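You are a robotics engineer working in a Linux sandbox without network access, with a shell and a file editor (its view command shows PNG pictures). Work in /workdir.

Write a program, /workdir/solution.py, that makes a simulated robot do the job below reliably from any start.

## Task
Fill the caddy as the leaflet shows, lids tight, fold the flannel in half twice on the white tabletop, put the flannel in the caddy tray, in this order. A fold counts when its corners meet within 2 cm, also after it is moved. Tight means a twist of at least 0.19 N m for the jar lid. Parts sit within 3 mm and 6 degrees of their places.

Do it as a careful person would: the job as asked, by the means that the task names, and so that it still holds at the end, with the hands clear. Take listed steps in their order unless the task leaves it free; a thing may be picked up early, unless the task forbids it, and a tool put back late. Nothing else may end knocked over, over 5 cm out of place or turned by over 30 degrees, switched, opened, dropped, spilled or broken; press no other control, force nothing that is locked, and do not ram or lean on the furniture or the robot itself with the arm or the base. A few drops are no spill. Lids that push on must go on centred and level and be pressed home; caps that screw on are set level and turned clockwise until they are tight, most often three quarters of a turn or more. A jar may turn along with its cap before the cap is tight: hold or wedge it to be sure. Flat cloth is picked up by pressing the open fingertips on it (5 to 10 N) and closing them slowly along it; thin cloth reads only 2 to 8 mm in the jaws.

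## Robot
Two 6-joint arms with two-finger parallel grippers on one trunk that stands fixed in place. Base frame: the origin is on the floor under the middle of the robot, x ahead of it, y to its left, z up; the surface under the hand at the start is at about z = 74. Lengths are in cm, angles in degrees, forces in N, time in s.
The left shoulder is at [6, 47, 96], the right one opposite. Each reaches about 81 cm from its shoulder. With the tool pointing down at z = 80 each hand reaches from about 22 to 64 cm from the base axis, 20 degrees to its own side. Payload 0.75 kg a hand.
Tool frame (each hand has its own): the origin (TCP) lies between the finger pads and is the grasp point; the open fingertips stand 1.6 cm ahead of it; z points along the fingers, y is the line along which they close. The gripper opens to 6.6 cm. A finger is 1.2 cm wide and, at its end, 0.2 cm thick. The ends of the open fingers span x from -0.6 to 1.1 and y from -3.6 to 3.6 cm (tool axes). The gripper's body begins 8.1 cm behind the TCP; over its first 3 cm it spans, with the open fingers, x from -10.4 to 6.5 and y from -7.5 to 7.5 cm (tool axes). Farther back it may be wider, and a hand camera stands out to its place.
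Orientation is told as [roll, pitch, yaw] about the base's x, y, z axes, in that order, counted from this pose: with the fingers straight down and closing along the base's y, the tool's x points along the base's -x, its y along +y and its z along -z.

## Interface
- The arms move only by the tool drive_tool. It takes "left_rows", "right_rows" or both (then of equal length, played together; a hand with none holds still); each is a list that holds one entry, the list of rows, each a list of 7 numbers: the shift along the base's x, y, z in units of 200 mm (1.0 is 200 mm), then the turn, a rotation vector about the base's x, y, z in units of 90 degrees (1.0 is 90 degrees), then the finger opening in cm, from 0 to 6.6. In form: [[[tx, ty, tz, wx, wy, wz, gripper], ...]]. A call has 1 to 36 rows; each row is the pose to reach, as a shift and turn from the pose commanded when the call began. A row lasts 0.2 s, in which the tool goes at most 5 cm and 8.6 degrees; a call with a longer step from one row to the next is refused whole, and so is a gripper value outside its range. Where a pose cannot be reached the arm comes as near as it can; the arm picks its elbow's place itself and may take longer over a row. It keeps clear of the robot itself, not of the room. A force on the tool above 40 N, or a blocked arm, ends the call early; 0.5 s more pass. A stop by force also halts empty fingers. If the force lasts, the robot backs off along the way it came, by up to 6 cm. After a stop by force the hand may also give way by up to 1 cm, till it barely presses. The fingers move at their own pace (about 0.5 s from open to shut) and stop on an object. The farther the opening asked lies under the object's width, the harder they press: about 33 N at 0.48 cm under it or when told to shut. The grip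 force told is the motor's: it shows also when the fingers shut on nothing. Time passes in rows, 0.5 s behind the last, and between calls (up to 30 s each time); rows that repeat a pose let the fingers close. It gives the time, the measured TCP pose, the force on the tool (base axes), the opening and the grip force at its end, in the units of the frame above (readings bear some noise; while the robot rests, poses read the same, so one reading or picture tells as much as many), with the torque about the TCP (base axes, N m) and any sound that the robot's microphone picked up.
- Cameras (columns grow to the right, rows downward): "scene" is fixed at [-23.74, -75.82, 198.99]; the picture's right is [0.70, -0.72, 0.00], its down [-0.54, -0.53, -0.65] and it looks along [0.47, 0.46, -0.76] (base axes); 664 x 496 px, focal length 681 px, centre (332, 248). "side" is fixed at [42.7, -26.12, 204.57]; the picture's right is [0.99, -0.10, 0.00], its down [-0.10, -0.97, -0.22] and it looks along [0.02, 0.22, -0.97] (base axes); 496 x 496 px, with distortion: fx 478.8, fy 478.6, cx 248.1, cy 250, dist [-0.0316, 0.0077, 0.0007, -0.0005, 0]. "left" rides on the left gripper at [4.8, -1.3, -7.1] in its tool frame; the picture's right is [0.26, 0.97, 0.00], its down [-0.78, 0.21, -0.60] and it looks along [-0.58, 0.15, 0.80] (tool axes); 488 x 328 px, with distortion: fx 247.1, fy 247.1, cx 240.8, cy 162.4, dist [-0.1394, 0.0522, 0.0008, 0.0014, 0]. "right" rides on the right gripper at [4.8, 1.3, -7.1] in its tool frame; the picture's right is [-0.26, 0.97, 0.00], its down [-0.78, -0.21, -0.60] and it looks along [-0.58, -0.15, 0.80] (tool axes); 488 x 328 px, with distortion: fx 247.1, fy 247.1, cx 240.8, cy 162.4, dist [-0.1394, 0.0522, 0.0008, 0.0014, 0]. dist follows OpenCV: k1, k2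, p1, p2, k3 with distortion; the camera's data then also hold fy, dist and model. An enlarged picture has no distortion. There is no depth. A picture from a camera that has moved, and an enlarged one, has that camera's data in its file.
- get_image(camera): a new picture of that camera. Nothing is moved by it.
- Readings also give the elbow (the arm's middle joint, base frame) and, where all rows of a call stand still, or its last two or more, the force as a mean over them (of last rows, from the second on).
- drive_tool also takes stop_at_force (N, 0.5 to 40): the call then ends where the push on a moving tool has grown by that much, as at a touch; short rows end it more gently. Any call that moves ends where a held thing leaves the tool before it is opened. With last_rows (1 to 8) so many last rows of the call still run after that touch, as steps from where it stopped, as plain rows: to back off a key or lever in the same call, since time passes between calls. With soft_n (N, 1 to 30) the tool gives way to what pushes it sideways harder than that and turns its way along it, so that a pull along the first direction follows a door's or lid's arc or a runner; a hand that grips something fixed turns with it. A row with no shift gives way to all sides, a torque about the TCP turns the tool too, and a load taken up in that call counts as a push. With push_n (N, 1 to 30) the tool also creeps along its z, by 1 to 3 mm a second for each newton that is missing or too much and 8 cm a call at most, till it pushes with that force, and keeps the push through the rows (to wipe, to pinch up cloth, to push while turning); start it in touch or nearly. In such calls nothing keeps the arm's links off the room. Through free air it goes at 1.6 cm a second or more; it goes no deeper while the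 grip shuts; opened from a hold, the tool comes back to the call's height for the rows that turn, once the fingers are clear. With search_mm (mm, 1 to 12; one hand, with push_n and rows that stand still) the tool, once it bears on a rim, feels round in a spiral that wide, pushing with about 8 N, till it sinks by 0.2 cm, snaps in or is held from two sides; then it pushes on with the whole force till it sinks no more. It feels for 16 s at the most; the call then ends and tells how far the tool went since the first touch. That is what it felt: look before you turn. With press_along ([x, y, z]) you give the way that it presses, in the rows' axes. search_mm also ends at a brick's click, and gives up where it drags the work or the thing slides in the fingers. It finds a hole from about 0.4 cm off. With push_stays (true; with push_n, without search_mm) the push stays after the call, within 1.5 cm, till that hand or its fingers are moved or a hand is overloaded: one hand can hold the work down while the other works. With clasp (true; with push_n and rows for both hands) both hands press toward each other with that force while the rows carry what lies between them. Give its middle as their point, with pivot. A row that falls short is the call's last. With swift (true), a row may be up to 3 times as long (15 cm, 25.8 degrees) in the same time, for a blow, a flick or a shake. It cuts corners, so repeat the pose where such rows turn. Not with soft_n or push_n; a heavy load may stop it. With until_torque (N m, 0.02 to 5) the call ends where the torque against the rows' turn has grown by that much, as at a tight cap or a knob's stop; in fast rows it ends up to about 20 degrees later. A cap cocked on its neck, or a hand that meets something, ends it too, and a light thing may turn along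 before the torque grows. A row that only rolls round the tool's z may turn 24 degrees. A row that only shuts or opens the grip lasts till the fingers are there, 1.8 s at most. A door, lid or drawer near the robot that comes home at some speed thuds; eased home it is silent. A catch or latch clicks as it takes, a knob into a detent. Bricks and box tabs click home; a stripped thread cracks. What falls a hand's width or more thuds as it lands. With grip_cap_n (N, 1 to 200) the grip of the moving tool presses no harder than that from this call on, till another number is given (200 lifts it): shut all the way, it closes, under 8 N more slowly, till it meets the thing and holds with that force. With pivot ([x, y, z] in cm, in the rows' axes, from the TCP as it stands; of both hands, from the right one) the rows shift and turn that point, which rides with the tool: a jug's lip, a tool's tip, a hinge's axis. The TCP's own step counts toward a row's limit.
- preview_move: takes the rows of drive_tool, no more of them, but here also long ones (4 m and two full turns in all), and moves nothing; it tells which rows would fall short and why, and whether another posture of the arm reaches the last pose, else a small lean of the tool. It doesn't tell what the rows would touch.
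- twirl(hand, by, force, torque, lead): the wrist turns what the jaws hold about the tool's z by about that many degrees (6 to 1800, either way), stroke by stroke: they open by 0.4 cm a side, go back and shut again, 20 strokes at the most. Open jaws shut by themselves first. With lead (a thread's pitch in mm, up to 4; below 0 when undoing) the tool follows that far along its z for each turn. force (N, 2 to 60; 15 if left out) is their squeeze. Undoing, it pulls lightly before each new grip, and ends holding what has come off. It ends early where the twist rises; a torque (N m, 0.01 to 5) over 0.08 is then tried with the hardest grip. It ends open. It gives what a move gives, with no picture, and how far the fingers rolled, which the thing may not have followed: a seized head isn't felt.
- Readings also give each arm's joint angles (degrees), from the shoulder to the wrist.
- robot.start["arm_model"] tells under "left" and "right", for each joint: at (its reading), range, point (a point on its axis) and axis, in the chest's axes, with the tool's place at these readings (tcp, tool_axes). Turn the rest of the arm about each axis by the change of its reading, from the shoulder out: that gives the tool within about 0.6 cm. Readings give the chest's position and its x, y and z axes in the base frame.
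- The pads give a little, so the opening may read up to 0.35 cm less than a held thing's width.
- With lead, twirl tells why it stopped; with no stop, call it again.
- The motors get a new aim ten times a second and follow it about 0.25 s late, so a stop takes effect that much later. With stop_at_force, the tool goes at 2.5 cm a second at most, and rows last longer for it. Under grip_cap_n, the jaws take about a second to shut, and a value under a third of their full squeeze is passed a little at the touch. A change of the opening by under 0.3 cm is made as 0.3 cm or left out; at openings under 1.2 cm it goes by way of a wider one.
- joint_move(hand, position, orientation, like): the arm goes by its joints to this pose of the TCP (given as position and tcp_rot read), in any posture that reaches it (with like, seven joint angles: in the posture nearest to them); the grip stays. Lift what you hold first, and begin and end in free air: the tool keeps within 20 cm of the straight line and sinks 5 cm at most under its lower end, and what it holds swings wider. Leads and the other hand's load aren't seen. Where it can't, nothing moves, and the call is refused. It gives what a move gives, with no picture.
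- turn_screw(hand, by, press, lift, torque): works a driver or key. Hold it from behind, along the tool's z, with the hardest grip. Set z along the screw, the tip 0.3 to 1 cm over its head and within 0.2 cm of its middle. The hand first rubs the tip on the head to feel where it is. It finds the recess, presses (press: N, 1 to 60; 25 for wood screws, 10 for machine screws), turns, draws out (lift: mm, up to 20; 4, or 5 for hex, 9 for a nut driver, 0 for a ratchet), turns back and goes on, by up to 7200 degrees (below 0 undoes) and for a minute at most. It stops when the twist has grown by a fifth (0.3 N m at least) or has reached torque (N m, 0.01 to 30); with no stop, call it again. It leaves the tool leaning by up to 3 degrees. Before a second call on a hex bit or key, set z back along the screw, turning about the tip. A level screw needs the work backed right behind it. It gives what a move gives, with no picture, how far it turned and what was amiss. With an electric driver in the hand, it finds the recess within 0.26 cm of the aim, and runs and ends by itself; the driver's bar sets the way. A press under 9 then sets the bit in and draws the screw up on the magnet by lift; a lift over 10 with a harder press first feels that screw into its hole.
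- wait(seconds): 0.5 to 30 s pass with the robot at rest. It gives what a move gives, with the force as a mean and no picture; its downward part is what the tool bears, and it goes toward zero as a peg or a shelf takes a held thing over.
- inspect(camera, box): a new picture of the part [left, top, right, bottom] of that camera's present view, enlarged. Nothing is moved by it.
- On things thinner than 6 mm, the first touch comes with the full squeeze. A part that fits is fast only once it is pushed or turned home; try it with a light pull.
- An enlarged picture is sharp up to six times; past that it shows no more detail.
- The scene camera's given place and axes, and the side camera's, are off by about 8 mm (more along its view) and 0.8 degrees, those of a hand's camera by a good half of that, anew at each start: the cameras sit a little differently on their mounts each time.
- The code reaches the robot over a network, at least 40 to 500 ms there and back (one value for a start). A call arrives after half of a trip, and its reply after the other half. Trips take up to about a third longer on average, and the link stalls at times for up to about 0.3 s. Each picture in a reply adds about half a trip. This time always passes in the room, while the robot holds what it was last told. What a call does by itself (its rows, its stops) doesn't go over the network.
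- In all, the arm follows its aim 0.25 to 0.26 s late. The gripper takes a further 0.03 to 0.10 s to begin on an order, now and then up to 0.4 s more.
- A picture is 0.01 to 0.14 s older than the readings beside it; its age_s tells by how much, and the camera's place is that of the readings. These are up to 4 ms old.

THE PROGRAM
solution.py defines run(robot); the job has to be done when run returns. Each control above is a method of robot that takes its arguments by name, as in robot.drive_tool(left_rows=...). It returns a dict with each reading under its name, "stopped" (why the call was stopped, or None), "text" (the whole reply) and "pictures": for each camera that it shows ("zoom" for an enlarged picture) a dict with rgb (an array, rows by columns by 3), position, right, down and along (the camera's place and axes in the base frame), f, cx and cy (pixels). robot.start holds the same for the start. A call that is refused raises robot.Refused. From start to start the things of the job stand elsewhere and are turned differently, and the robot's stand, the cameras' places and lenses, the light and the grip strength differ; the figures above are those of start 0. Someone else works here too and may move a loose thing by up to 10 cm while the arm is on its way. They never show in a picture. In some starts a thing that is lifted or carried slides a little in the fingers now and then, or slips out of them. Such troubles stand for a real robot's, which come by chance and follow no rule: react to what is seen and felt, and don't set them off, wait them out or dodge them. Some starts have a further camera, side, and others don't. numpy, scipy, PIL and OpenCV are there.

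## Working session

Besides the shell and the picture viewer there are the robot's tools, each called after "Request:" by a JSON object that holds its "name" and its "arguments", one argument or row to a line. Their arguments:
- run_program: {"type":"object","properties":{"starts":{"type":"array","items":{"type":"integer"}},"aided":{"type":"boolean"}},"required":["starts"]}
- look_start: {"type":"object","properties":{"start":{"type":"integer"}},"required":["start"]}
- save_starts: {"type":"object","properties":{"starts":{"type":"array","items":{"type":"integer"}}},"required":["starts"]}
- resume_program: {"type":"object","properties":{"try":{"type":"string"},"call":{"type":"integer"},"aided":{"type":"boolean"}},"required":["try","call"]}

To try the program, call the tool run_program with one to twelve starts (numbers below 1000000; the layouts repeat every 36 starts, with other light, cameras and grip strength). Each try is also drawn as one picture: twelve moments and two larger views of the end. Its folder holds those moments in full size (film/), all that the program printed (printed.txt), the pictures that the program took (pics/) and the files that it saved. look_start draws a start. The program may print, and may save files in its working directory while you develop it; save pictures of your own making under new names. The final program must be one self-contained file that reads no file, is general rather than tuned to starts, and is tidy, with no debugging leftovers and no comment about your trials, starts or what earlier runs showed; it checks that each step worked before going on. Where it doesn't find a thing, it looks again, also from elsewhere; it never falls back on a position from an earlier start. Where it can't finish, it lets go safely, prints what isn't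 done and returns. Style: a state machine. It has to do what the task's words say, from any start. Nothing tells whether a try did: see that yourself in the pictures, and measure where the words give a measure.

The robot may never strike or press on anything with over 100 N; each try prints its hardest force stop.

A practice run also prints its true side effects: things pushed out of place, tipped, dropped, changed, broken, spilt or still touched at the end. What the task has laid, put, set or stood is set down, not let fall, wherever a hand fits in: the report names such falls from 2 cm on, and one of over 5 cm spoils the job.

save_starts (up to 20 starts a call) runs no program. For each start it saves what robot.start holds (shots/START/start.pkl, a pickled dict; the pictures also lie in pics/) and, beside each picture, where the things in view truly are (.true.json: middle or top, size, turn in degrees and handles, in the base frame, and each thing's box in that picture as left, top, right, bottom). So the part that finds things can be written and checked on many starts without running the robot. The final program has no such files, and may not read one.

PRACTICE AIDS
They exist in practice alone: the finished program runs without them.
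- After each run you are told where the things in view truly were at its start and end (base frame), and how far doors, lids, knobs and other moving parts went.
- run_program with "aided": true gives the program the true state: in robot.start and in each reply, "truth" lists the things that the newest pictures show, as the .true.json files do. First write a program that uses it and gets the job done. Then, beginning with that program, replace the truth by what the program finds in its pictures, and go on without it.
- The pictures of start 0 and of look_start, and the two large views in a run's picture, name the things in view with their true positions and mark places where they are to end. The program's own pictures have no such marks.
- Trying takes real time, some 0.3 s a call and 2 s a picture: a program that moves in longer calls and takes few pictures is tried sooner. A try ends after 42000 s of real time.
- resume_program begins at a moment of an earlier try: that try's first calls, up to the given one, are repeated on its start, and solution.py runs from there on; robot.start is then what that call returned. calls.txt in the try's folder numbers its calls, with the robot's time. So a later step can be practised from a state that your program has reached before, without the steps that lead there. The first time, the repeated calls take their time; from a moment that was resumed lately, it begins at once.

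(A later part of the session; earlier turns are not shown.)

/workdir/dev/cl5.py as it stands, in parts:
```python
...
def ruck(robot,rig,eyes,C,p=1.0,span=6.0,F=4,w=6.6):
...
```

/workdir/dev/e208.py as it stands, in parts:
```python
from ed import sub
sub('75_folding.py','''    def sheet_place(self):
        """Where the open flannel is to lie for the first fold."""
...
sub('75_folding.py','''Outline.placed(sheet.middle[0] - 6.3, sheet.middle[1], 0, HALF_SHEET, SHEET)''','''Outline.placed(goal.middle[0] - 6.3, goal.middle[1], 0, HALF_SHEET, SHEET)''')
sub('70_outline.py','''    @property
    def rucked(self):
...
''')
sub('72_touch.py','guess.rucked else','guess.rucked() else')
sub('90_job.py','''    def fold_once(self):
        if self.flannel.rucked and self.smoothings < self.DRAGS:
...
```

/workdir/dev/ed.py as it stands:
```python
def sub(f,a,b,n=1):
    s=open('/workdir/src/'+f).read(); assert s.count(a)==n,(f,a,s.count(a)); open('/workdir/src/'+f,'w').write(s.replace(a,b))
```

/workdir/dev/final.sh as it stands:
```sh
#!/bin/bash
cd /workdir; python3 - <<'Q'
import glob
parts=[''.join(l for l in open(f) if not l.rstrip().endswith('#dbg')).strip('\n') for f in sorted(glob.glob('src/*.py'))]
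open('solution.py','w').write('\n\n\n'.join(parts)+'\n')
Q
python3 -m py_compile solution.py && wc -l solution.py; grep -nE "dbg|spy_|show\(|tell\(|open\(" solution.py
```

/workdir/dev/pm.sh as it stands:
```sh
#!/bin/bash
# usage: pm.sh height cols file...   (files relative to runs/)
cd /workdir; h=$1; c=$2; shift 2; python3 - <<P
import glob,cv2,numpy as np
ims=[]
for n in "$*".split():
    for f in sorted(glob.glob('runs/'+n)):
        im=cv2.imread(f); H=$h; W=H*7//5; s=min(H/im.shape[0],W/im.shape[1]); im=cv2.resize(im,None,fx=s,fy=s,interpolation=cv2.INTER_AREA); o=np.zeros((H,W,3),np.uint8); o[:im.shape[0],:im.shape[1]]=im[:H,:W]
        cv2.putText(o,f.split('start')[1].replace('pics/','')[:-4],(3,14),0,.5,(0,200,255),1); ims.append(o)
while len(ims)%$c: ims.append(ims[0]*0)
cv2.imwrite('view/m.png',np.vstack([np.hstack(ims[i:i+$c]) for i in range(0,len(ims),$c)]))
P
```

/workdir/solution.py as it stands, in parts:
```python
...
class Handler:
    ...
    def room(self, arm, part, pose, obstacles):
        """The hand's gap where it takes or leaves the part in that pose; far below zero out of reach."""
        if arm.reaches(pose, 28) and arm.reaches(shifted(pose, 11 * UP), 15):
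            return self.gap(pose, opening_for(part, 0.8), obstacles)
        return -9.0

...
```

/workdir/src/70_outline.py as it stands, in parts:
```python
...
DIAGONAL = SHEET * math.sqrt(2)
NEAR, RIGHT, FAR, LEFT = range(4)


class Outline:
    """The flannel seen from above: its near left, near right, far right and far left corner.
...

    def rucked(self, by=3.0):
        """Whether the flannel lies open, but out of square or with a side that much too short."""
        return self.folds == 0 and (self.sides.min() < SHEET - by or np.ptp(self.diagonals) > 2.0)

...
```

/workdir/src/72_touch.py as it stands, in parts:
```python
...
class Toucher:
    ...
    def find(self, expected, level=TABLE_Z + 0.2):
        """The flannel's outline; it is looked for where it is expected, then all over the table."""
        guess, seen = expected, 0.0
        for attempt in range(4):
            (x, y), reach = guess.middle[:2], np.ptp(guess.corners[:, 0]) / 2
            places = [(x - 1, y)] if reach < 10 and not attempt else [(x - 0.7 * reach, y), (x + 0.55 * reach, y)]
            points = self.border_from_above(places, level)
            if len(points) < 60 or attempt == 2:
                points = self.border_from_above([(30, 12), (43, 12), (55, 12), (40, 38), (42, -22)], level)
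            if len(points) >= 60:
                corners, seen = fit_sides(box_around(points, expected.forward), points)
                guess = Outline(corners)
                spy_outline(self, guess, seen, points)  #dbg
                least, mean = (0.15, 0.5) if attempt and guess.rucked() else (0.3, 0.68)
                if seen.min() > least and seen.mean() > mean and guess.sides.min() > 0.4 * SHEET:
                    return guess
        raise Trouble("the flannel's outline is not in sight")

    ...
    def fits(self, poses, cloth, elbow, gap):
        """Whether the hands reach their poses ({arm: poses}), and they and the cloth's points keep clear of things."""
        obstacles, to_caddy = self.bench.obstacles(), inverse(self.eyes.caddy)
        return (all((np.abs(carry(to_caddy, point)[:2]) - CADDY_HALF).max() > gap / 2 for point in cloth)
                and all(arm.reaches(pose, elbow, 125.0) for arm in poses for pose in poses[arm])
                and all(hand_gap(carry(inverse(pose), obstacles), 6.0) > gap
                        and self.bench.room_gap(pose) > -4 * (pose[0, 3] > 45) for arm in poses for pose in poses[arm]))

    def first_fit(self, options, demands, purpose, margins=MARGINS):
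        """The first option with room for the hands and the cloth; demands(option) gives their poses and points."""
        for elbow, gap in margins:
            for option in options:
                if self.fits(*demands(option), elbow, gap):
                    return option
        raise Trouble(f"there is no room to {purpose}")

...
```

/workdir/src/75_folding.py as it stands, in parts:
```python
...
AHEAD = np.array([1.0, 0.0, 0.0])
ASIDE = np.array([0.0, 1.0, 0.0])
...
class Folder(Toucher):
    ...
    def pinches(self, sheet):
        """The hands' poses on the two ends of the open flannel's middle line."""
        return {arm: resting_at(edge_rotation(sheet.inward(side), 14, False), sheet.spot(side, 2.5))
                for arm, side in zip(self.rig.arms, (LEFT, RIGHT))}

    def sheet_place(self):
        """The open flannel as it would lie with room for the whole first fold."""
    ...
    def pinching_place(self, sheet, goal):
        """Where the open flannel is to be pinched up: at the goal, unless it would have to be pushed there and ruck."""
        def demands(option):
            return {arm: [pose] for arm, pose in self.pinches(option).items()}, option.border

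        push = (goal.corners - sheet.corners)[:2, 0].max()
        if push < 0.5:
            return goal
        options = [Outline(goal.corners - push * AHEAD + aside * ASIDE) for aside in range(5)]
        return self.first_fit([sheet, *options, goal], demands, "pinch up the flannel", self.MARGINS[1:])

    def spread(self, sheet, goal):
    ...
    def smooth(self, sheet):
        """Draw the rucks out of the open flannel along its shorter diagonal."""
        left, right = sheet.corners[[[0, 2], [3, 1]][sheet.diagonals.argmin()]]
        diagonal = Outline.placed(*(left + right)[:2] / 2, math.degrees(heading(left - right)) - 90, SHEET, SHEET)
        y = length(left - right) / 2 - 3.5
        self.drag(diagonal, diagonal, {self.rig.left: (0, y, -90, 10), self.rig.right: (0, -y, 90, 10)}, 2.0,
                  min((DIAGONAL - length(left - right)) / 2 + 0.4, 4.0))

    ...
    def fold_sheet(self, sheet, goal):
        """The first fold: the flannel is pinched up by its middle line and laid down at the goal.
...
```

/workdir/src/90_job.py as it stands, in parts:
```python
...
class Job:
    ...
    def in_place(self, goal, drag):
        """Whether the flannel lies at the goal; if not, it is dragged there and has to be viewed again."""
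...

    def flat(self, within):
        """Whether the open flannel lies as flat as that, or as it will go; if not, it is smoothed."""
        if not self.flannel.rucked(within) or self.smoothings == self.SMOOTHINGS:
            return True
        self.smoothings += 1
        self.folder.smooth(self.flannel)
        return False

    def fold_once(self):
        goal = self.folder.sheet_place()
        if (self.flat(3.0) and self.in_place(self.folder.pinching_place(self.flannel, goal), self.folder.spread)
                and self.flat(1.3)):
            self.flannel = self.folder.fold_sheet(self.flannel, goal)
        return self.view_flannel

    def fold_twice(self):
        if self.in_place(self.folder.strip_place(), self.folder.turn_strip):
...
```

View /workdir/view/m.png

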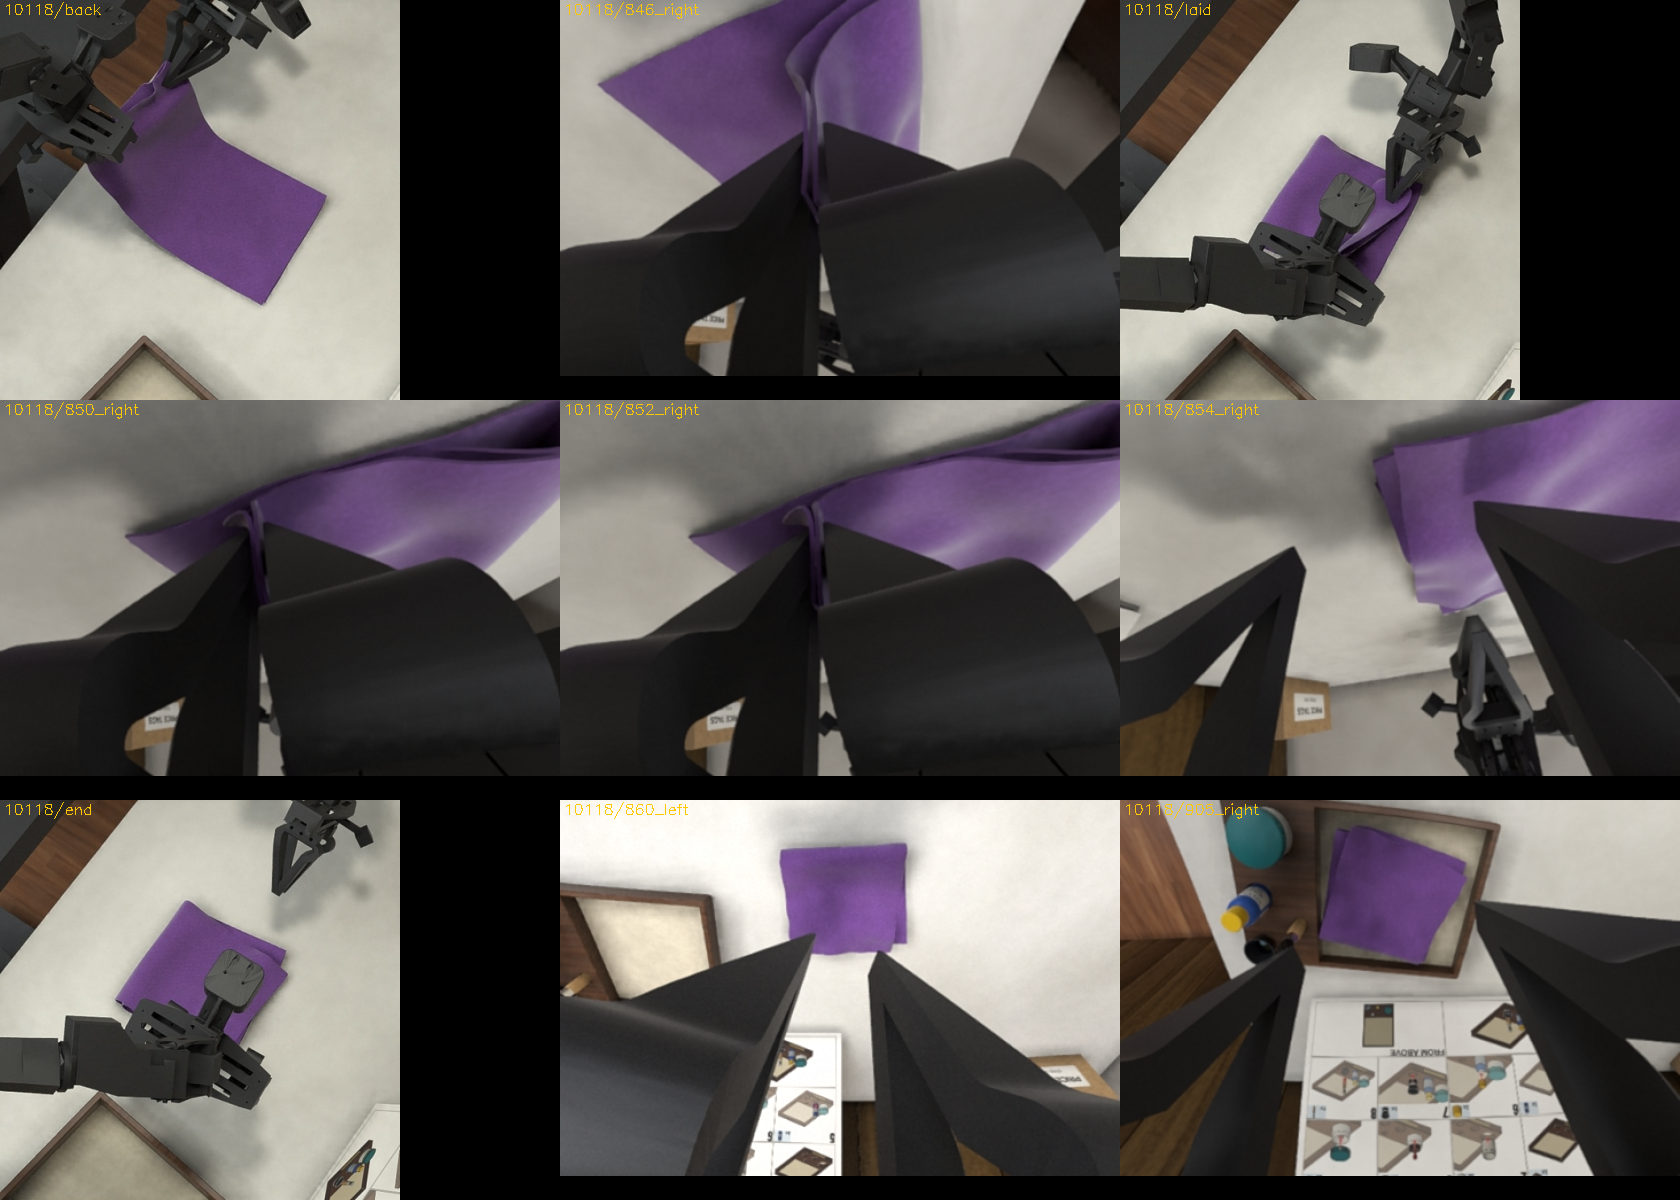

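```bash
cd /workdir; grep -nE "SEEN|DRAG|DOWN|PINCH1" runs/209_start10058/debug.txt | head -14 | cut -c1-200; grep -nE "SEEN|DRAG|DOWN|PINCH1" runs/198_start10058/debug.txt | head -9 | cut -c1-200;  grep -nE "SEEN|DRAG|DOWN|PINCH1" runs/209_start10046/debug.txt | head -22 | cut -c1-200; ls runs/209_start10058/pics | grep png | tail -48 | head -26 | tr '\n' ' '; grep -n -B2 -A3 "no room to draw" runs/209_start10010/debug.txt | cut -c1-250
```

```text
251:SEEN 503 0 [41.4 11.8  4.7] [27.8 29.4 28.2 29.4] [0.3 0.9 1.  1. ] true 
252:DRAG [ 41.37  11.91 -41.71] [ 41.37  11.91 -41.71] [(0, 0, 1.0), (-25, 0, 1.0)]
253:SEEN 515 0 [41.3 11.5  4.5] [29.2 29.4 29.5 29.5] [1.  1.  0.8 1. ] true 
254:DRAG [41.3  11.55  4.5 ] [40.64 13.    0.  ] [(0, 0, 1.0), (0, 0, 0.65)]
255:SEEN 530 0 [40.6 12.7  0.3] [29.5 29.5 29.3 29.5] [1.  1.  0.8 1. ] true 
256:DOWN left [0.56 0.56 0.5  0.38] [0.32 0.45 0.15 0.23]
257:DOWN right [0.5  0.5  0.56 0.  ] [0.65 0.81 0.21 0.32]
258:PINCH1 0.19 0.22
259:SEEN 548 1 [36.  12.5 -0.5] [29.9 14.2 29.4 14.6] [1.  0.8 0.8 1. ] true gaps [0.7 1.6]
260:DRAG [35.98 12.51 -0.49] [ 46.5  10.  -90. ] [(50, 0, 1.0), (25, 0, 1.0)]
261:SEEN 563 1 [ 46.4  10.2 -90.8] [28.6 14.8 29.7 14.6] [0.9 1.  1.  0.8] true gaps [0.5 1.5]
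262:DOWN left [0.75 0.69 0.5  1.  ] [0.1  0.27 0.11 0.17]
272: | back E 45.8 2.6DOWN right [0.   0.   0.31 1.  ] [1.51 1.31 2.03 0.41]
276:SEEN 618 2 [38.1  9.4 10.1] [14.9 14.1 14.5 14.7] [1.  0.8 0.4 1. ] true spread 0.88 x [-0.3  0.1  0.2 -0. ] y [ 0.2  0.1 -0.3 -0. ]
275:SEEN 562 0 [41.4 11.8  4.8] [27.8 29.4 28.2 29.3] [0.2 0.9 1.  1. ] true 
276:SEEN 566 0 [41.4 11.8  4.6] [27.8 29.4 28.2 29.6] [1.  0.9 0.9 1. ] true 
277:DRAG [41.39 11.82  4.62] [40.4 14.  -0. ] [(0, 0, 1.0), (-50, 0, 1.0)]
278:SEEN 581 0 [40.5 13.9  1.2] [29.6 29.  29.4 29.3] [1.  1.  0.8 1. ] true 
279:DOWN left [0.56 0.62 0.5  0.38] [0.14 0.16 0.07 0.14]
280:DOWN right [0.56 0.44 0.56 0.  ] [0.7  0.87 0.14 0.37]
281:PINCH1 0.19 0.19
282:SEEN 600 1 [34.8 13.9  0.7] [29.8 14.7 29.4 14.7] [1.  0.7 0.9 1. ] true gaps [0.2 0.6]
283:DRAG [34.82 13.88  0.69] [ 46.5  10.  -90. ] [(50, 0, 1.0), (25, 0, 1.0)]
252:SEEN 501 0 [41.8  9.5  2.7] [26.3 30.1 29.8 26. ] [0.8 0.9 0.9 0.6] true 
253:DRAG [42.86  8.67 47.36] [42.86  8.67 47.36] [(0, 0, 1.0), (-50, 20, 0.65)]
254:SEEN 517 0 [42.2  9.7 -0.6] [28.3 30.8 30.  24.5] [0.9 0.9 0.8 0.5] true 
255:DRAG [ 40.65  10.08 -42.35] [ 40.65  10.08 -42.35] [(0, 0, 1.0), (0, 0, 1.0)]
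256:SEEN 530 0 [40.8  9.9  4.5] [29.5 30.1 30.  29.1] [1.  0.9 0.8 0.9] true 
257:DRAG [40.85  9.9   4.54] [40.4  5.  -0. ] [(0, 0, 1.0), (0, 0, 1.0)]
258:SEEN 545 0 [39.8  6.1  3.3] [29.9 30.  30.1 27.4] [1.  0.9 0.8 0.9] true 
259:DRAG [40.45  6.03 45.6 ] [40.45  6.03 45.6 ] [(0, 0, 1.0), (-50, 10, 1.0)]
260:SEEN 560 0 [39.8  6.4  0.6] [30.  29.8 29.9 28.2] [1.  0.9 0.8 0.9] true 
261:DRAG [39.77  6.45  0.62] [40.4  5.  -0. ] [(0, 0, 1.0), (0, 0, 1.0)]
262:SEEN 575 0 [40.   5.7  3.9] [29.9 29.8 30.1 27.4] [1.  0.9 0.8 0.9] true 
263:DRAG [40.6   5.73 46.36] [40.6   5.73 46.36] [(0, 0, 1.0), (-50, 10, 1.0)]
264:SEEN 590 0 [40.   6.   2.3] [29.8 29.7 30.  28.3] [1.  0.9 0.8 0.9] true 
265:DRAG [ 39.69   6.04 -41.68] [ 39.69   6.04 -41.68] [(0, 0, 1.0), (0, 0, 1.0)]
266:SEEN 605 0 [39.7  5.8  3.9] [29.5 30.  30.1 29.1] [1.  0.9 0.8 0.9] true 
267:DOWN left [0.38 0.12 0.5  0.25] [0.28 0.19 0.05 0.18]
268:DOWN right [0.44 0.38 0.5  0.06] [0.35 0.33 0.35 0.21]
269:PINCH1 0.19 0.21
270:SEEN 623 1 [35.   4.8  0.3] [30.3 14.9 29.5 14.1] [1.  0.5 0.9 0.9] true gaps [0.4 0.5]
271:DRAG [35.05  4.76  0.29] [ 46.5   6.  -90. ] [(25, 0, 1.0), (0, 0, 1.0)]
272:SEEN 638 1 [ 46.6   6.2 -88.9] [29.8 15.2 29.9 14.4] [1.  1.  0.8 0.4] true gaps [0.4 0.5]
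273:DOWN left [0.81 0.44 0.81 0.06] [3.25 0.1  0.04 3.32]
514_right.png 516_right.png 518_right.png 525_right.png 527_right.png 532_right.png 534_right.png 550_right.png 553_left.png 555_left.png 566_left.png 568_left.png 582_left.png 584_left.png 586_left.png 587_right.png 603_left.png 616_left.png 618_left.png 621_left.png 635_zoom.png 636_left.png 640_zoom.png 641_left.png 644_left.png 648_left.png 247-gripped 2.06 0.09 [ 0.02  0.01 -0.07]
248-
249:TROUBLE 460 hand_over there is no room to draw the part off [(array([43.25, 25.55, 76.41]), 2.06), (array([ 49.22, -38.75,  88.74]), 6.61)]
250-TRUE bottle cap [-12.28  51.59   1.  ] [43.1, 25.3, 75.0] 0 [74.0, 75.9]
251-bring left cap [0 0 0 0 0 0 0 0 0 0 0 0 0 0 0 0 0 0 0 0 0 0 0 0 0 0 0 0 0 0] 2.5
252-hold cap 2.06 [-0.19 -0.04 -0.03  0.04 -0.24] [0.05 0.04 0.09 0.7  1.96] 1.0 19
--
262-gripped 2.09 0.05 [ 0.05 -0.07 -0.04]
263-
264:TROUBLE 500 hand_over there is no room to draw the part off [(array([43.4 , 25.37, 76.43]), 2.09), (array([ 27.68, -50.02, 102.17]), 6.61)]
265-TRUE bottle cap [-12.17  51.5    1.  ] [43.2, 25.2, 75.0] 0 [74.1, 76.0]
266-bring left cap [0 0 0 0 0 0 0 0 0 0 0 0 0 0 0 0 0 0 0 0 0 0 0 0 0 0 0 0 0 0] 2.51
267-hold cap 2.09 [-0.22 -0.06 -0.09  0.05 -0.28] [0.05 0.04 0.08 0.7  1.96] 1.0 21
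```

```bash
cd /workdir; sed -n 238,290p runs/209_start10010/debug.txt | cut -c1-200; grep -c "no room to draw" runs/*/printed.txt | grep -v ":0"; grep -n "def cloth_under" -A14 src/50_bench.py; grep -n "def put_back" -A28 src/6*.py; grep -n "def closing_along" -A12 src/6*.py; grep -n "def spy_strip" -A6 dev/show.py; dev/pm.sh 328 4 209_start10058/pics/{582_left,586_left,587_right,603_left}.png
```

```text
hold bottle 2.96 [-0.02 -0.01  0.04 -0.11  0.14] [0.07 0.02 0.12 0.24 0.53] 0.68 47
low [-0.   -0.02 -0.03 -0.02 -0.01  0.1 ] [0.04 0.02 0.05 0.29 0.29 0.24] 0.98 65
enter bottle 0.04 -0.02 [ 0.08 -0.05 -0.82] [1.5 0.1 2.8]
down -0.06 0 [ 0.11 -0.04 -0.06] [-1.5  1.   9.7]
low [ 0.16 -0.04 -0.04 -0.03  0.01  0.24] [0.04 0.02 0.06 0.27 0.26 0.18] 1.0 150
seated bottle [-0.03 -0.05  0.23] [ 0.13 -0.74] [0.16 0.11 0.13 0.83 1.18] 0.99 81
TRUE silver wash bottle [  0.67 -12.01   5.3 ] [48.2, -39.4, 79.3] 0 [74.8, 83.8]
UNDER cap -0.7
pick left cap [ 1.25  0.21 -3.29 -2.27] fit [-0.05  0.09  0.35] 0.91 43
gripped 2.06 0.09 [ 0.02  0.01 -0.07]

TROUBLE 460 hand_over there is no room to draw the part off [(array([43.25, 25.55, 76.41]), 2.06), (array([ 49.22, -38.75,  88.74]), 6.61)]
TRUE bottle cap [-12.28  51.59   1.  ] [43.1, 25.3, 75.0] 0 [74.0, 75.9]
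bring left cap [0 0 0 0 0 0 0 0 0 0 0 0 0 0 0 0 0 0 0 0 0 0 0 0 0 0 0 0 0 0] 2.5
hold cap 2.06 [-0.19 -0.04 -0.03  0.04 -0.24] [0.05 0.04 0.09 0.7  1.96] 1.0 19
set_down 0.33 [-6.7  3.3 17.9]
survey right 27 -5 {}
survey right 42 -5 {'cap': 7.5}
survey left 27 18 {'cap': 7.5, 'loupe': 6.0}
survey left 30 42 {'cap': 7.5, 'loupe': 6.0, 'brush': 8.1}
survey left 41 36 {'cap': 7.5, 'loupe': 6.0, 'brush': 8.1}
survey left 53 33 {'cap': 7.5, 'loupe': 6.0, 'brush': 8.1}
UNDER cap -0.75
pick left cap [ 1.25  0.21 -3.3  -2.27] fit [-0.05  0.08  0.34] 0.83 39
gripped 2.09 0.05 [ 0.05 -0.07 -0.04]

TROUBLE 500 hand_over there is no room to draw the part off [(array([43.4 , 25.37, 76.43]), 2.09), (array([ 27.68, -50.02, 102.17]), 6.61)]
TRUE bottle cap [-12.17  51.5    1.  ] [43.2, 25.2, 75.0] 0 [74.1, 76.0]
bring left cap [0 0 0 0 0 0 0 0 0 0 0 0 0 0 0 0 0 0 0 0 0 0 0 0 0 0 0 0 0 0] 2.51
hold cap 2.09 [-0.22 -0.06 -0.09  0.05 -0.28] [0.05 0.04 0.08 0.7  1.96] 1.0 21
set_down 0.35 [-7.6  4.3 16.3]
survey right 27 -5 {}
survey right 42 -5 {'cap': 7.4}
survey left 27 18 {'cap': 7.4, 'loupe': 6.2}
survey left 30 42 {'cap': 7.4, 'loupe': 6.2, 'brush': 7.4}
survey left 41 36 {'cap': 7.4, 'loupe': 6.2, 'brush': 7.4}
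survey left 53 33 {'cap': 7.4, 'loupe': 6.2, 'brush': 7.4}
EXAMINE cap (array([0., 0., 1.]), 0.94, 45)
TRUE bottle cap [-12.04  51.31   1.  ] [43.3, 25.0, 75.0] 0 [74.0, 75.9]
UNDER cap -0.86
pick left cap [ 1.25  0.21  1.04 -2.27] fit [-0.05  0.02  0.34] 0.81 38
gripped 2.12 0.07 [ 0.16  0.01 -0.08]
STRIP [ 0.5 -0.2 -5.3] [52.37 30.47 82.79] [[30.0, 24.1, 74.1], [26.7, -4.9, 74.3], [56.4, -3.8, 74.1], [52.2, 25.8, 74.1]]
hold cap 2.12 [-0.11 -0.05 -0.13  0.05 -0.18] [0.05 0.03 0.08 0.69 1.95] 1.0 22
bring left cap [ 0  0  0  0  0  0 -2 -4 -7 -7 -7 -7 -7 -7 -7 -7 -7 -7 -7 -7 -7] 0.0
hold cap 2.12 [ 0.01 -0.01 -0.02  0.01 -0.06] [0.05 0.04 0.1  0.7  1.97] 0.82 18
set_down 0.39 [ 1.6 -2.3 10.4]
pick right cap [1.72 0.   0.61 0.19] fit [-0.03  0.    0.12] 0.91 43
gripped 2.03 0.06 [-0.05 -0.21  0.02]
hold cap 2.03 [-0.01 -0.01 -0.02  0.02 -0.01] [0.07 0.04 0.1  0.69 1.94] 1.0 17
bring right cap [ 0  0  0  0  0  0  0  1  3  3  4  6  9 11 12 12 12 12 12 12] 0.0
hold cap 2.03 [ 0.02 -0.   -0.02  0.01  0.06] [0.07 0.04 0.1  0.69 1.94] 1.0 17
caddy_view 0.97 113 [ 49.61 -26.83  -6.49] [0.09 0.02 0.35]
runs/209_start10010/printed.txt:2
97:    def cloth_under(self, part):
98-        """The flannel's middle if the part's foot reaches onto the flannel as charted, else None."""
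99-        count, labels, stats, _ = cv2.connectedComponentsWithStats(self.cloth.astype(np.uint8))
100-        if count < 2:
101-            return None
102-        box = cv2.minAreaRect(self.grid[labels == 1 + stats[1:, cv2.CC_STAT_AREA].argmax(), :2].astype(np.float32))
103-        inside = cv2.pointPolygonTest(cv2.boxPoints(box), self.loose[part][:2].tolist(), True)
104-        dbg('UNDER', part.name, -inside - part.radius)  #dbg
105-        return at_height(box[0], TABLE_Z) if inside > -part.radius - self.STEP else None
106-
107-    def candidates(self, view, part):
108-        """Fits of a loose part wherever the picture shows its colour, the best first."""
109-        colours = (JAR.on_side.colour, "white", JAR.colour) if part is self.astray is JAR else (part.colour,)
110-        places = [self.under(place) for colour in colours for place in colour_blobs(view, part, colour)
111-                  if self.may_be_at(part, place) and angle_between(view.eye - place, UP) < 52]
src/60_handling.py:257:    def put_back(self):
src/60_handling.py-258-        """Leave a part that is still in the fingers where it was taken from, or as near there as the grip allows."""
src/60_handling.py-259-        if self.held is not None and self.way_back[0].width > max(self.way_back[0].grip, 0.3):
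src/60_handling.py-260-            arm, part, source = self.way_back
src/60_handling.py-261-            spots = [source, *sorted(self.bench.free_spots(part), key=lambda spot: length(spot - source))[::3]]
src/60_handling.py-262-            for goal in self.goals(arm, part, inverse(self.held), part.stances + [part.lying], spots):
src/60_handling.py-263-                self.set_down(arm, part, goal)
src/60_handling.py-264-                break
src/60_handling.py-265-        self.held = None
src/60_handling.py-266-
src/60_handling.py-267-    def ways_up(self, part, pose, leans, rests, spots):
src/60_handling.py-268-        """Each hand, grasp and goal by which the lying part can be brought to rest in one of these poses."""
src/60_handling.py-269-        obstacles = self.bench.obstacles([part])
src/60_handling.py-270-        for lean, arm, flip in itertools.product(np.radians(leans), self.rig.arms, (0.0, math.pi)):
src/60_handling.py-271-            grasp = side_grasp(part, flip, lean)
src/60_handling.py-272-            if self.room(arm, part, pose @ grasp, obstacles) > 0.2:
src/60_handling.py-273-                yield from ((arm, grasp, goal) for goal in self.goals(arm, part, grasp, rests, spots))
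src/60_handling.py-274-
src/60_handling.py-275-    def stand_up(self, part, pose):
src/60_handling.py-276-        """Stand a toppled part up; where no hand can, lay it down so that one can, far from the table's edge."""
src/60_handling.py-277-        spots = [spot for spot in self.bench.free_spots(part) if spot[0] > PLATFORM_EDGE + 7.5][:160:8]
src/60_handling.py-278-        inland = sorted(spots, key=lambda spot: abs(spot[0] - PLATFORM_EDGE - 18.0))
src/60_handling.py-279-
src/60_handling.py-280-        def direct(pose):
src/60_handling.py-281-            return self.ways_up(part, pose, [40], part.stances, spots)
src/60_handling.py-282-
src/60_handling.py-283-        turns = (way for way in self.ways_up(part, pose, [0, -20, 20, -35], [part.lying], inland)
src/60_handling.py-284-                 if any(direct(way[2] @ inverse(way[1]))))
src/60_handling.py-285-        for arm, grasp, goal in itertools.chain(direct(pose), turns):
src/60_handling.py:61:    def closing_along(self, arm, part, plan, way):
src/60_handling.py-62-        """The plan with the fingers closing along a way, where they have room to: a pull will not swing the part."""
src/60_handling.py-63-        foot, obstacles = self.bench.loose[part], self.bench.obstacles([part])
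src/60_handling.py-64-        turns = [wrap(heading(way) + side * math.pi / 2 - arm.bearing(foot)) for side in (-1, 1)]
src/60_handling.py-65-        score, yaw = self.best_yaw(arm, part, foot, plan.lean, obstacles, turns)
src/60_handling.py-66-        return plan._replace(pick_yaw=yaw) if score > 0 else plan
src/60_handling.py-67-
src/60_handling.py-68-    def around_seat(self, part):
src/60_handling.py-69-        return self.bench.obstacles([part, SIEVE, *HOSTS.get(part, ())[:1]], False)
src/60_handling.py-70-
src/60_handling.py-71-    def plan(self, arm, part, source, target=None):
src/60_handling.py-72-        """The best way for a hand to take the part from source to a spot on the table or to its seat."""
src/60_handling.py-73-        around = self.bench.obstacles([part])
74:def spy_strip(me,arm):
75-    jpg('strip',me.eyes.look(arm.side)); T=getattr(me.rig.robot,'truth',{})
76-    dbg('STRIP',arm.force,arm.place,T.get('flannel',{}).get('own_corners'))
```

View /workdir/view/m.png

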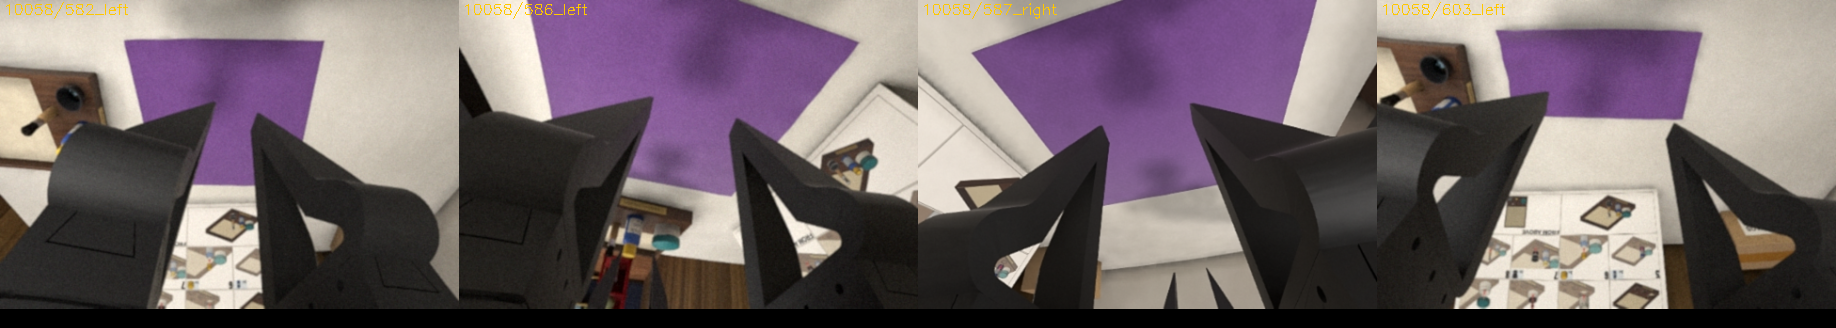

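```bash
cd /workdir/dev; cat > e210.py <<'Q'
from ed import sub
sub('75_folding.py','''        """Where the open flannel is to be pinched up: at the goal, unless it would have to be pushed there and ruck."""
        def demands(option):
            return {arm: [pose] for arm, pose in self.pinches(option).items()}, option.border

        push = (goal.corners - sheet.corners)[:2, 0].max()
        if push < 0.5:
            return goal
        options = [Outline(goal.corners - push * AHEAD + aside * ASIDE) for aside in range(5)]
        return self.first_fit([sheet, *options, goal], demands, "pinch up the flannel", self.MARGINS[1:])
''','''        """Where the open flannel is to be pinched up.

        It rucks unless it is drawn toward the robot. So it is never pushed away, and where it lies flat and
        about as near as the goal, it is left alone if the hands have room.
        """
        push = (goal.corners - sheet.corners)[:2, 0].max()
        poses = {arm: [pose] for arm, pose in self.pinches(sheet).items()}
        if push > -2.0 and not sheet.rucked(FLAT) and self.fits(poses, sheet.border, *self.MARGINS[1]):
            return sheet
        return Outline(goal.corners - max(push, 0.0) * AHEAD)
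''')
sub('70_outline.py','''NEAR, RIGHT, FAR, LEFT = range(4)
''','''NEAR, RIGHT, FAR, LEFT = range(4)
# By how much rucks may shorten a side of the open flannel for it to be dragged, and for it to be folded.
WAVY, FLAT = 3.0, 1.3
''')
sub('70_outline.py','def rucked(self, by=3.0):','def rucked(self, by):')
sub('72_touch.py','guess.rucked() else','guess.rucked(WAVY) else')
sub('90_job.py','''    def flat(self, within):
        """Whether the open flannel lies as flat as that, or as it will go; if not, it is smoothed."""
        if not self.flannel.rucked(within) or self.smoothings == self.SMOOTHINGS:
            return True
        self.smoothings += 1
        self.folder.smooth(self.flannel)
        return False

    def fold_once(self):
        goal = self.folder.sheet_place()
        if (self.flat(3.0) and self.in_place(self.folder.pinching_place(self.flannel, goal), self.folder.spread)
                and self.flat(1.3)):
            self.flannel = self.folder.fold_sheet(self.flannel, goal)
''','''    def fold_once(self):
        goal, slack = self.folder.sheet_place(), FLAT if self.smoothings or self.drags else WAVY
        if self.flannel.rucked(slack) and self.smoothings < self.SMOOTHINGS:
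            self.smoothings += 1
            self.folder.smooth(self.flannel)
        elif self.in_place(self.folder.pinching_place(self.flannel, goal), self.folder.spread):
            self.flannel = self.folder.fold_sheet(self.flannel, goal)
''')
Q
python3 e210.py; cd ..; grep -nwE "FLAT|WAVY" src/*.py; dev/final.sh; awk 'length>120{print "long "FNR}' solution.py; python3 -m pyflakes solution.py 2>&1 | head; diff keep/final_207.py solution.py
```

```text
src/70_outline.py:7:WAVY, FLAT = 3.0, 1.3
src/72_touch.py:65:                least, mean = (0.15, 0.5) if attempt and guess.rucked(WAVY) else (0.3, 0.68)
src/75_folding.py:61:        if push > -2.0 and not sheet.rucked(FLAT) and self.fits(poses, sheet.border, *self.MARGINS[1]):
src/90_job.py:144:        goal, slack = self.folder.sheet_place(), FLAT if self.smoothings or self.drags else WAVY
2844 solution.py
python3.13: No module named pyflakes
1834a1835,1836
> # By how much rucks may shorten a side of the open flannel for it to be dragged, and for it to be folded.
> WAVY, FLAT = 3.0, 1.3
1862,1866d1863
<     def rucked(self):
<         """Whether the flannel lies open, but far from square."""
<         return self.folds == 0 and (self.sides.min() < SHEET - 3.0 or np.ptp(self.diagonals) > 2.0)
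< 
<     @property
1874a1872,1875
>     def rucked(self, by):
>         """Whether the flannel lies open, but out of square or with a side that much too short."""
>         return self.folds == 0 and (self.sides.min() < SHEET - by or np.ptp(self.diagonals) > 2.0)
> 
2002c2003
<                 least, mean = (0.15, 0.5) if attempt and guess.rucked else (0.3, 0.68)
---
>                 least, mean = (0.15, 0.5) if attempt and guess.rucked(WAVY) else (0.3, 0.68)
2261a2263,2267
>     def pinches(self, sheet):
>         """The hands' poses on the two ends of the open flannel's middle line."""
>         return {arm: resting_at(edge_rotation(sheet.inward(side), 14, False), sheet.spot(side, 2.5))
>                 for arm, side in zip(self.rig.arms, (LEFT, RIGHT))}
> 
2263c2269
<         """Where the open flannel is to lie for the first fold."""
---
>         """The open flannel as it would lie with room for the whole first fold."""
2265,2266c2271
<             pinches = {arm: resting_at(edge_rotation(sheet.inward(side), 14, False), sheet.spot(side, 2.5))
<                        for arm, side in zip(self.rig.arms, (LEFT, RIGHT))}
---
>             pinches = self.pinches(sheet)
2274a2280,2291
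>     def pinching_place(self, sheet, goal):
>         """Where the open flannel is to be pinched up.
> 
>         It rucks unless it is drawn toward the robot. So it is never pushed away, and where it lies flat and
>         about as near as the goal, it is left alone if the hands have room.
>         """
>         push = (goal.corners - sheet.corners)[:2, 0].max()
>         poses = {arm: [pose] for arm, pose in self.pinches(sheet).items()}
>         if push > -2.0 and not sheet.rucked(FLAT) and self.fits(poses, sheet.border, *self.MARGINS[1]):
>             return sheet
>         return Outline(goal.corners - max(push, 0.0) * AHEAD)
> 
2299,2300c2316,2320
<     def fold_sheet(self, sheet):
<         """The first fold: each hand pinches up one end of the middle line. Returns where the strip should lie."""
---
>     def fold_sheet(self, sheet, goal):
>         """The first fold: the flannel is pinched up by its middle line and laid down at the goal.
> 
>         Returns where the strip should lie.
>         """
2303,2304c2323
<         self.come_over({arm: resting_at(edge_rotation(sheet.inward(side), 14, False), sheet.spot(side, 2.5) + 13 * UP)
<                         for arm, side in sides.items()}, 4.0)
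---
>         self.come_over({arm: shifted(pose, 13 * UP) for arm, pose in self.pinches(sheet).items()}, 4.0)
2314c2333
<         tracks = self.sheet_tracks(sheet, held)
---
>         tracks = self.sheet_tracks(goal, held)
2317c2336
<         return Outline.placed(sheet.middle[0] - 6.3, sheet.middle[1], 0, HALF_SHEET, SHEET)
---
>         return Outline.placed(goal.middle[0] - 6.3, goal.middle[1], 0, HALF_SHEET, SHEET)
2627a2647
>     SMOOTHINGS = 6
2761c2781,2782
<         if self.flannel.rucked and self.smoothings < self.DRAGS:
---
>         goal, slack = self.folder.sheet_place(), FLAT if self.smoothings or self.drags else WAVY
>         if self.flannel.rucked(slack) and self.smoothings < self.SMOOTHINGS:
2764,2765c2785,2786
<         elif self.in_place(self.folder.sheet_place(), self.folder.spread):
<             self.flannel = self.folder.fold_sheet(self.flannel)
---
>         elif self.in_place(self.folder.pinching_place(self.flannel, goal), self.folder.spread):
>             self.flannel = self.folder.fold_sheet(self.flannel, goal)
```

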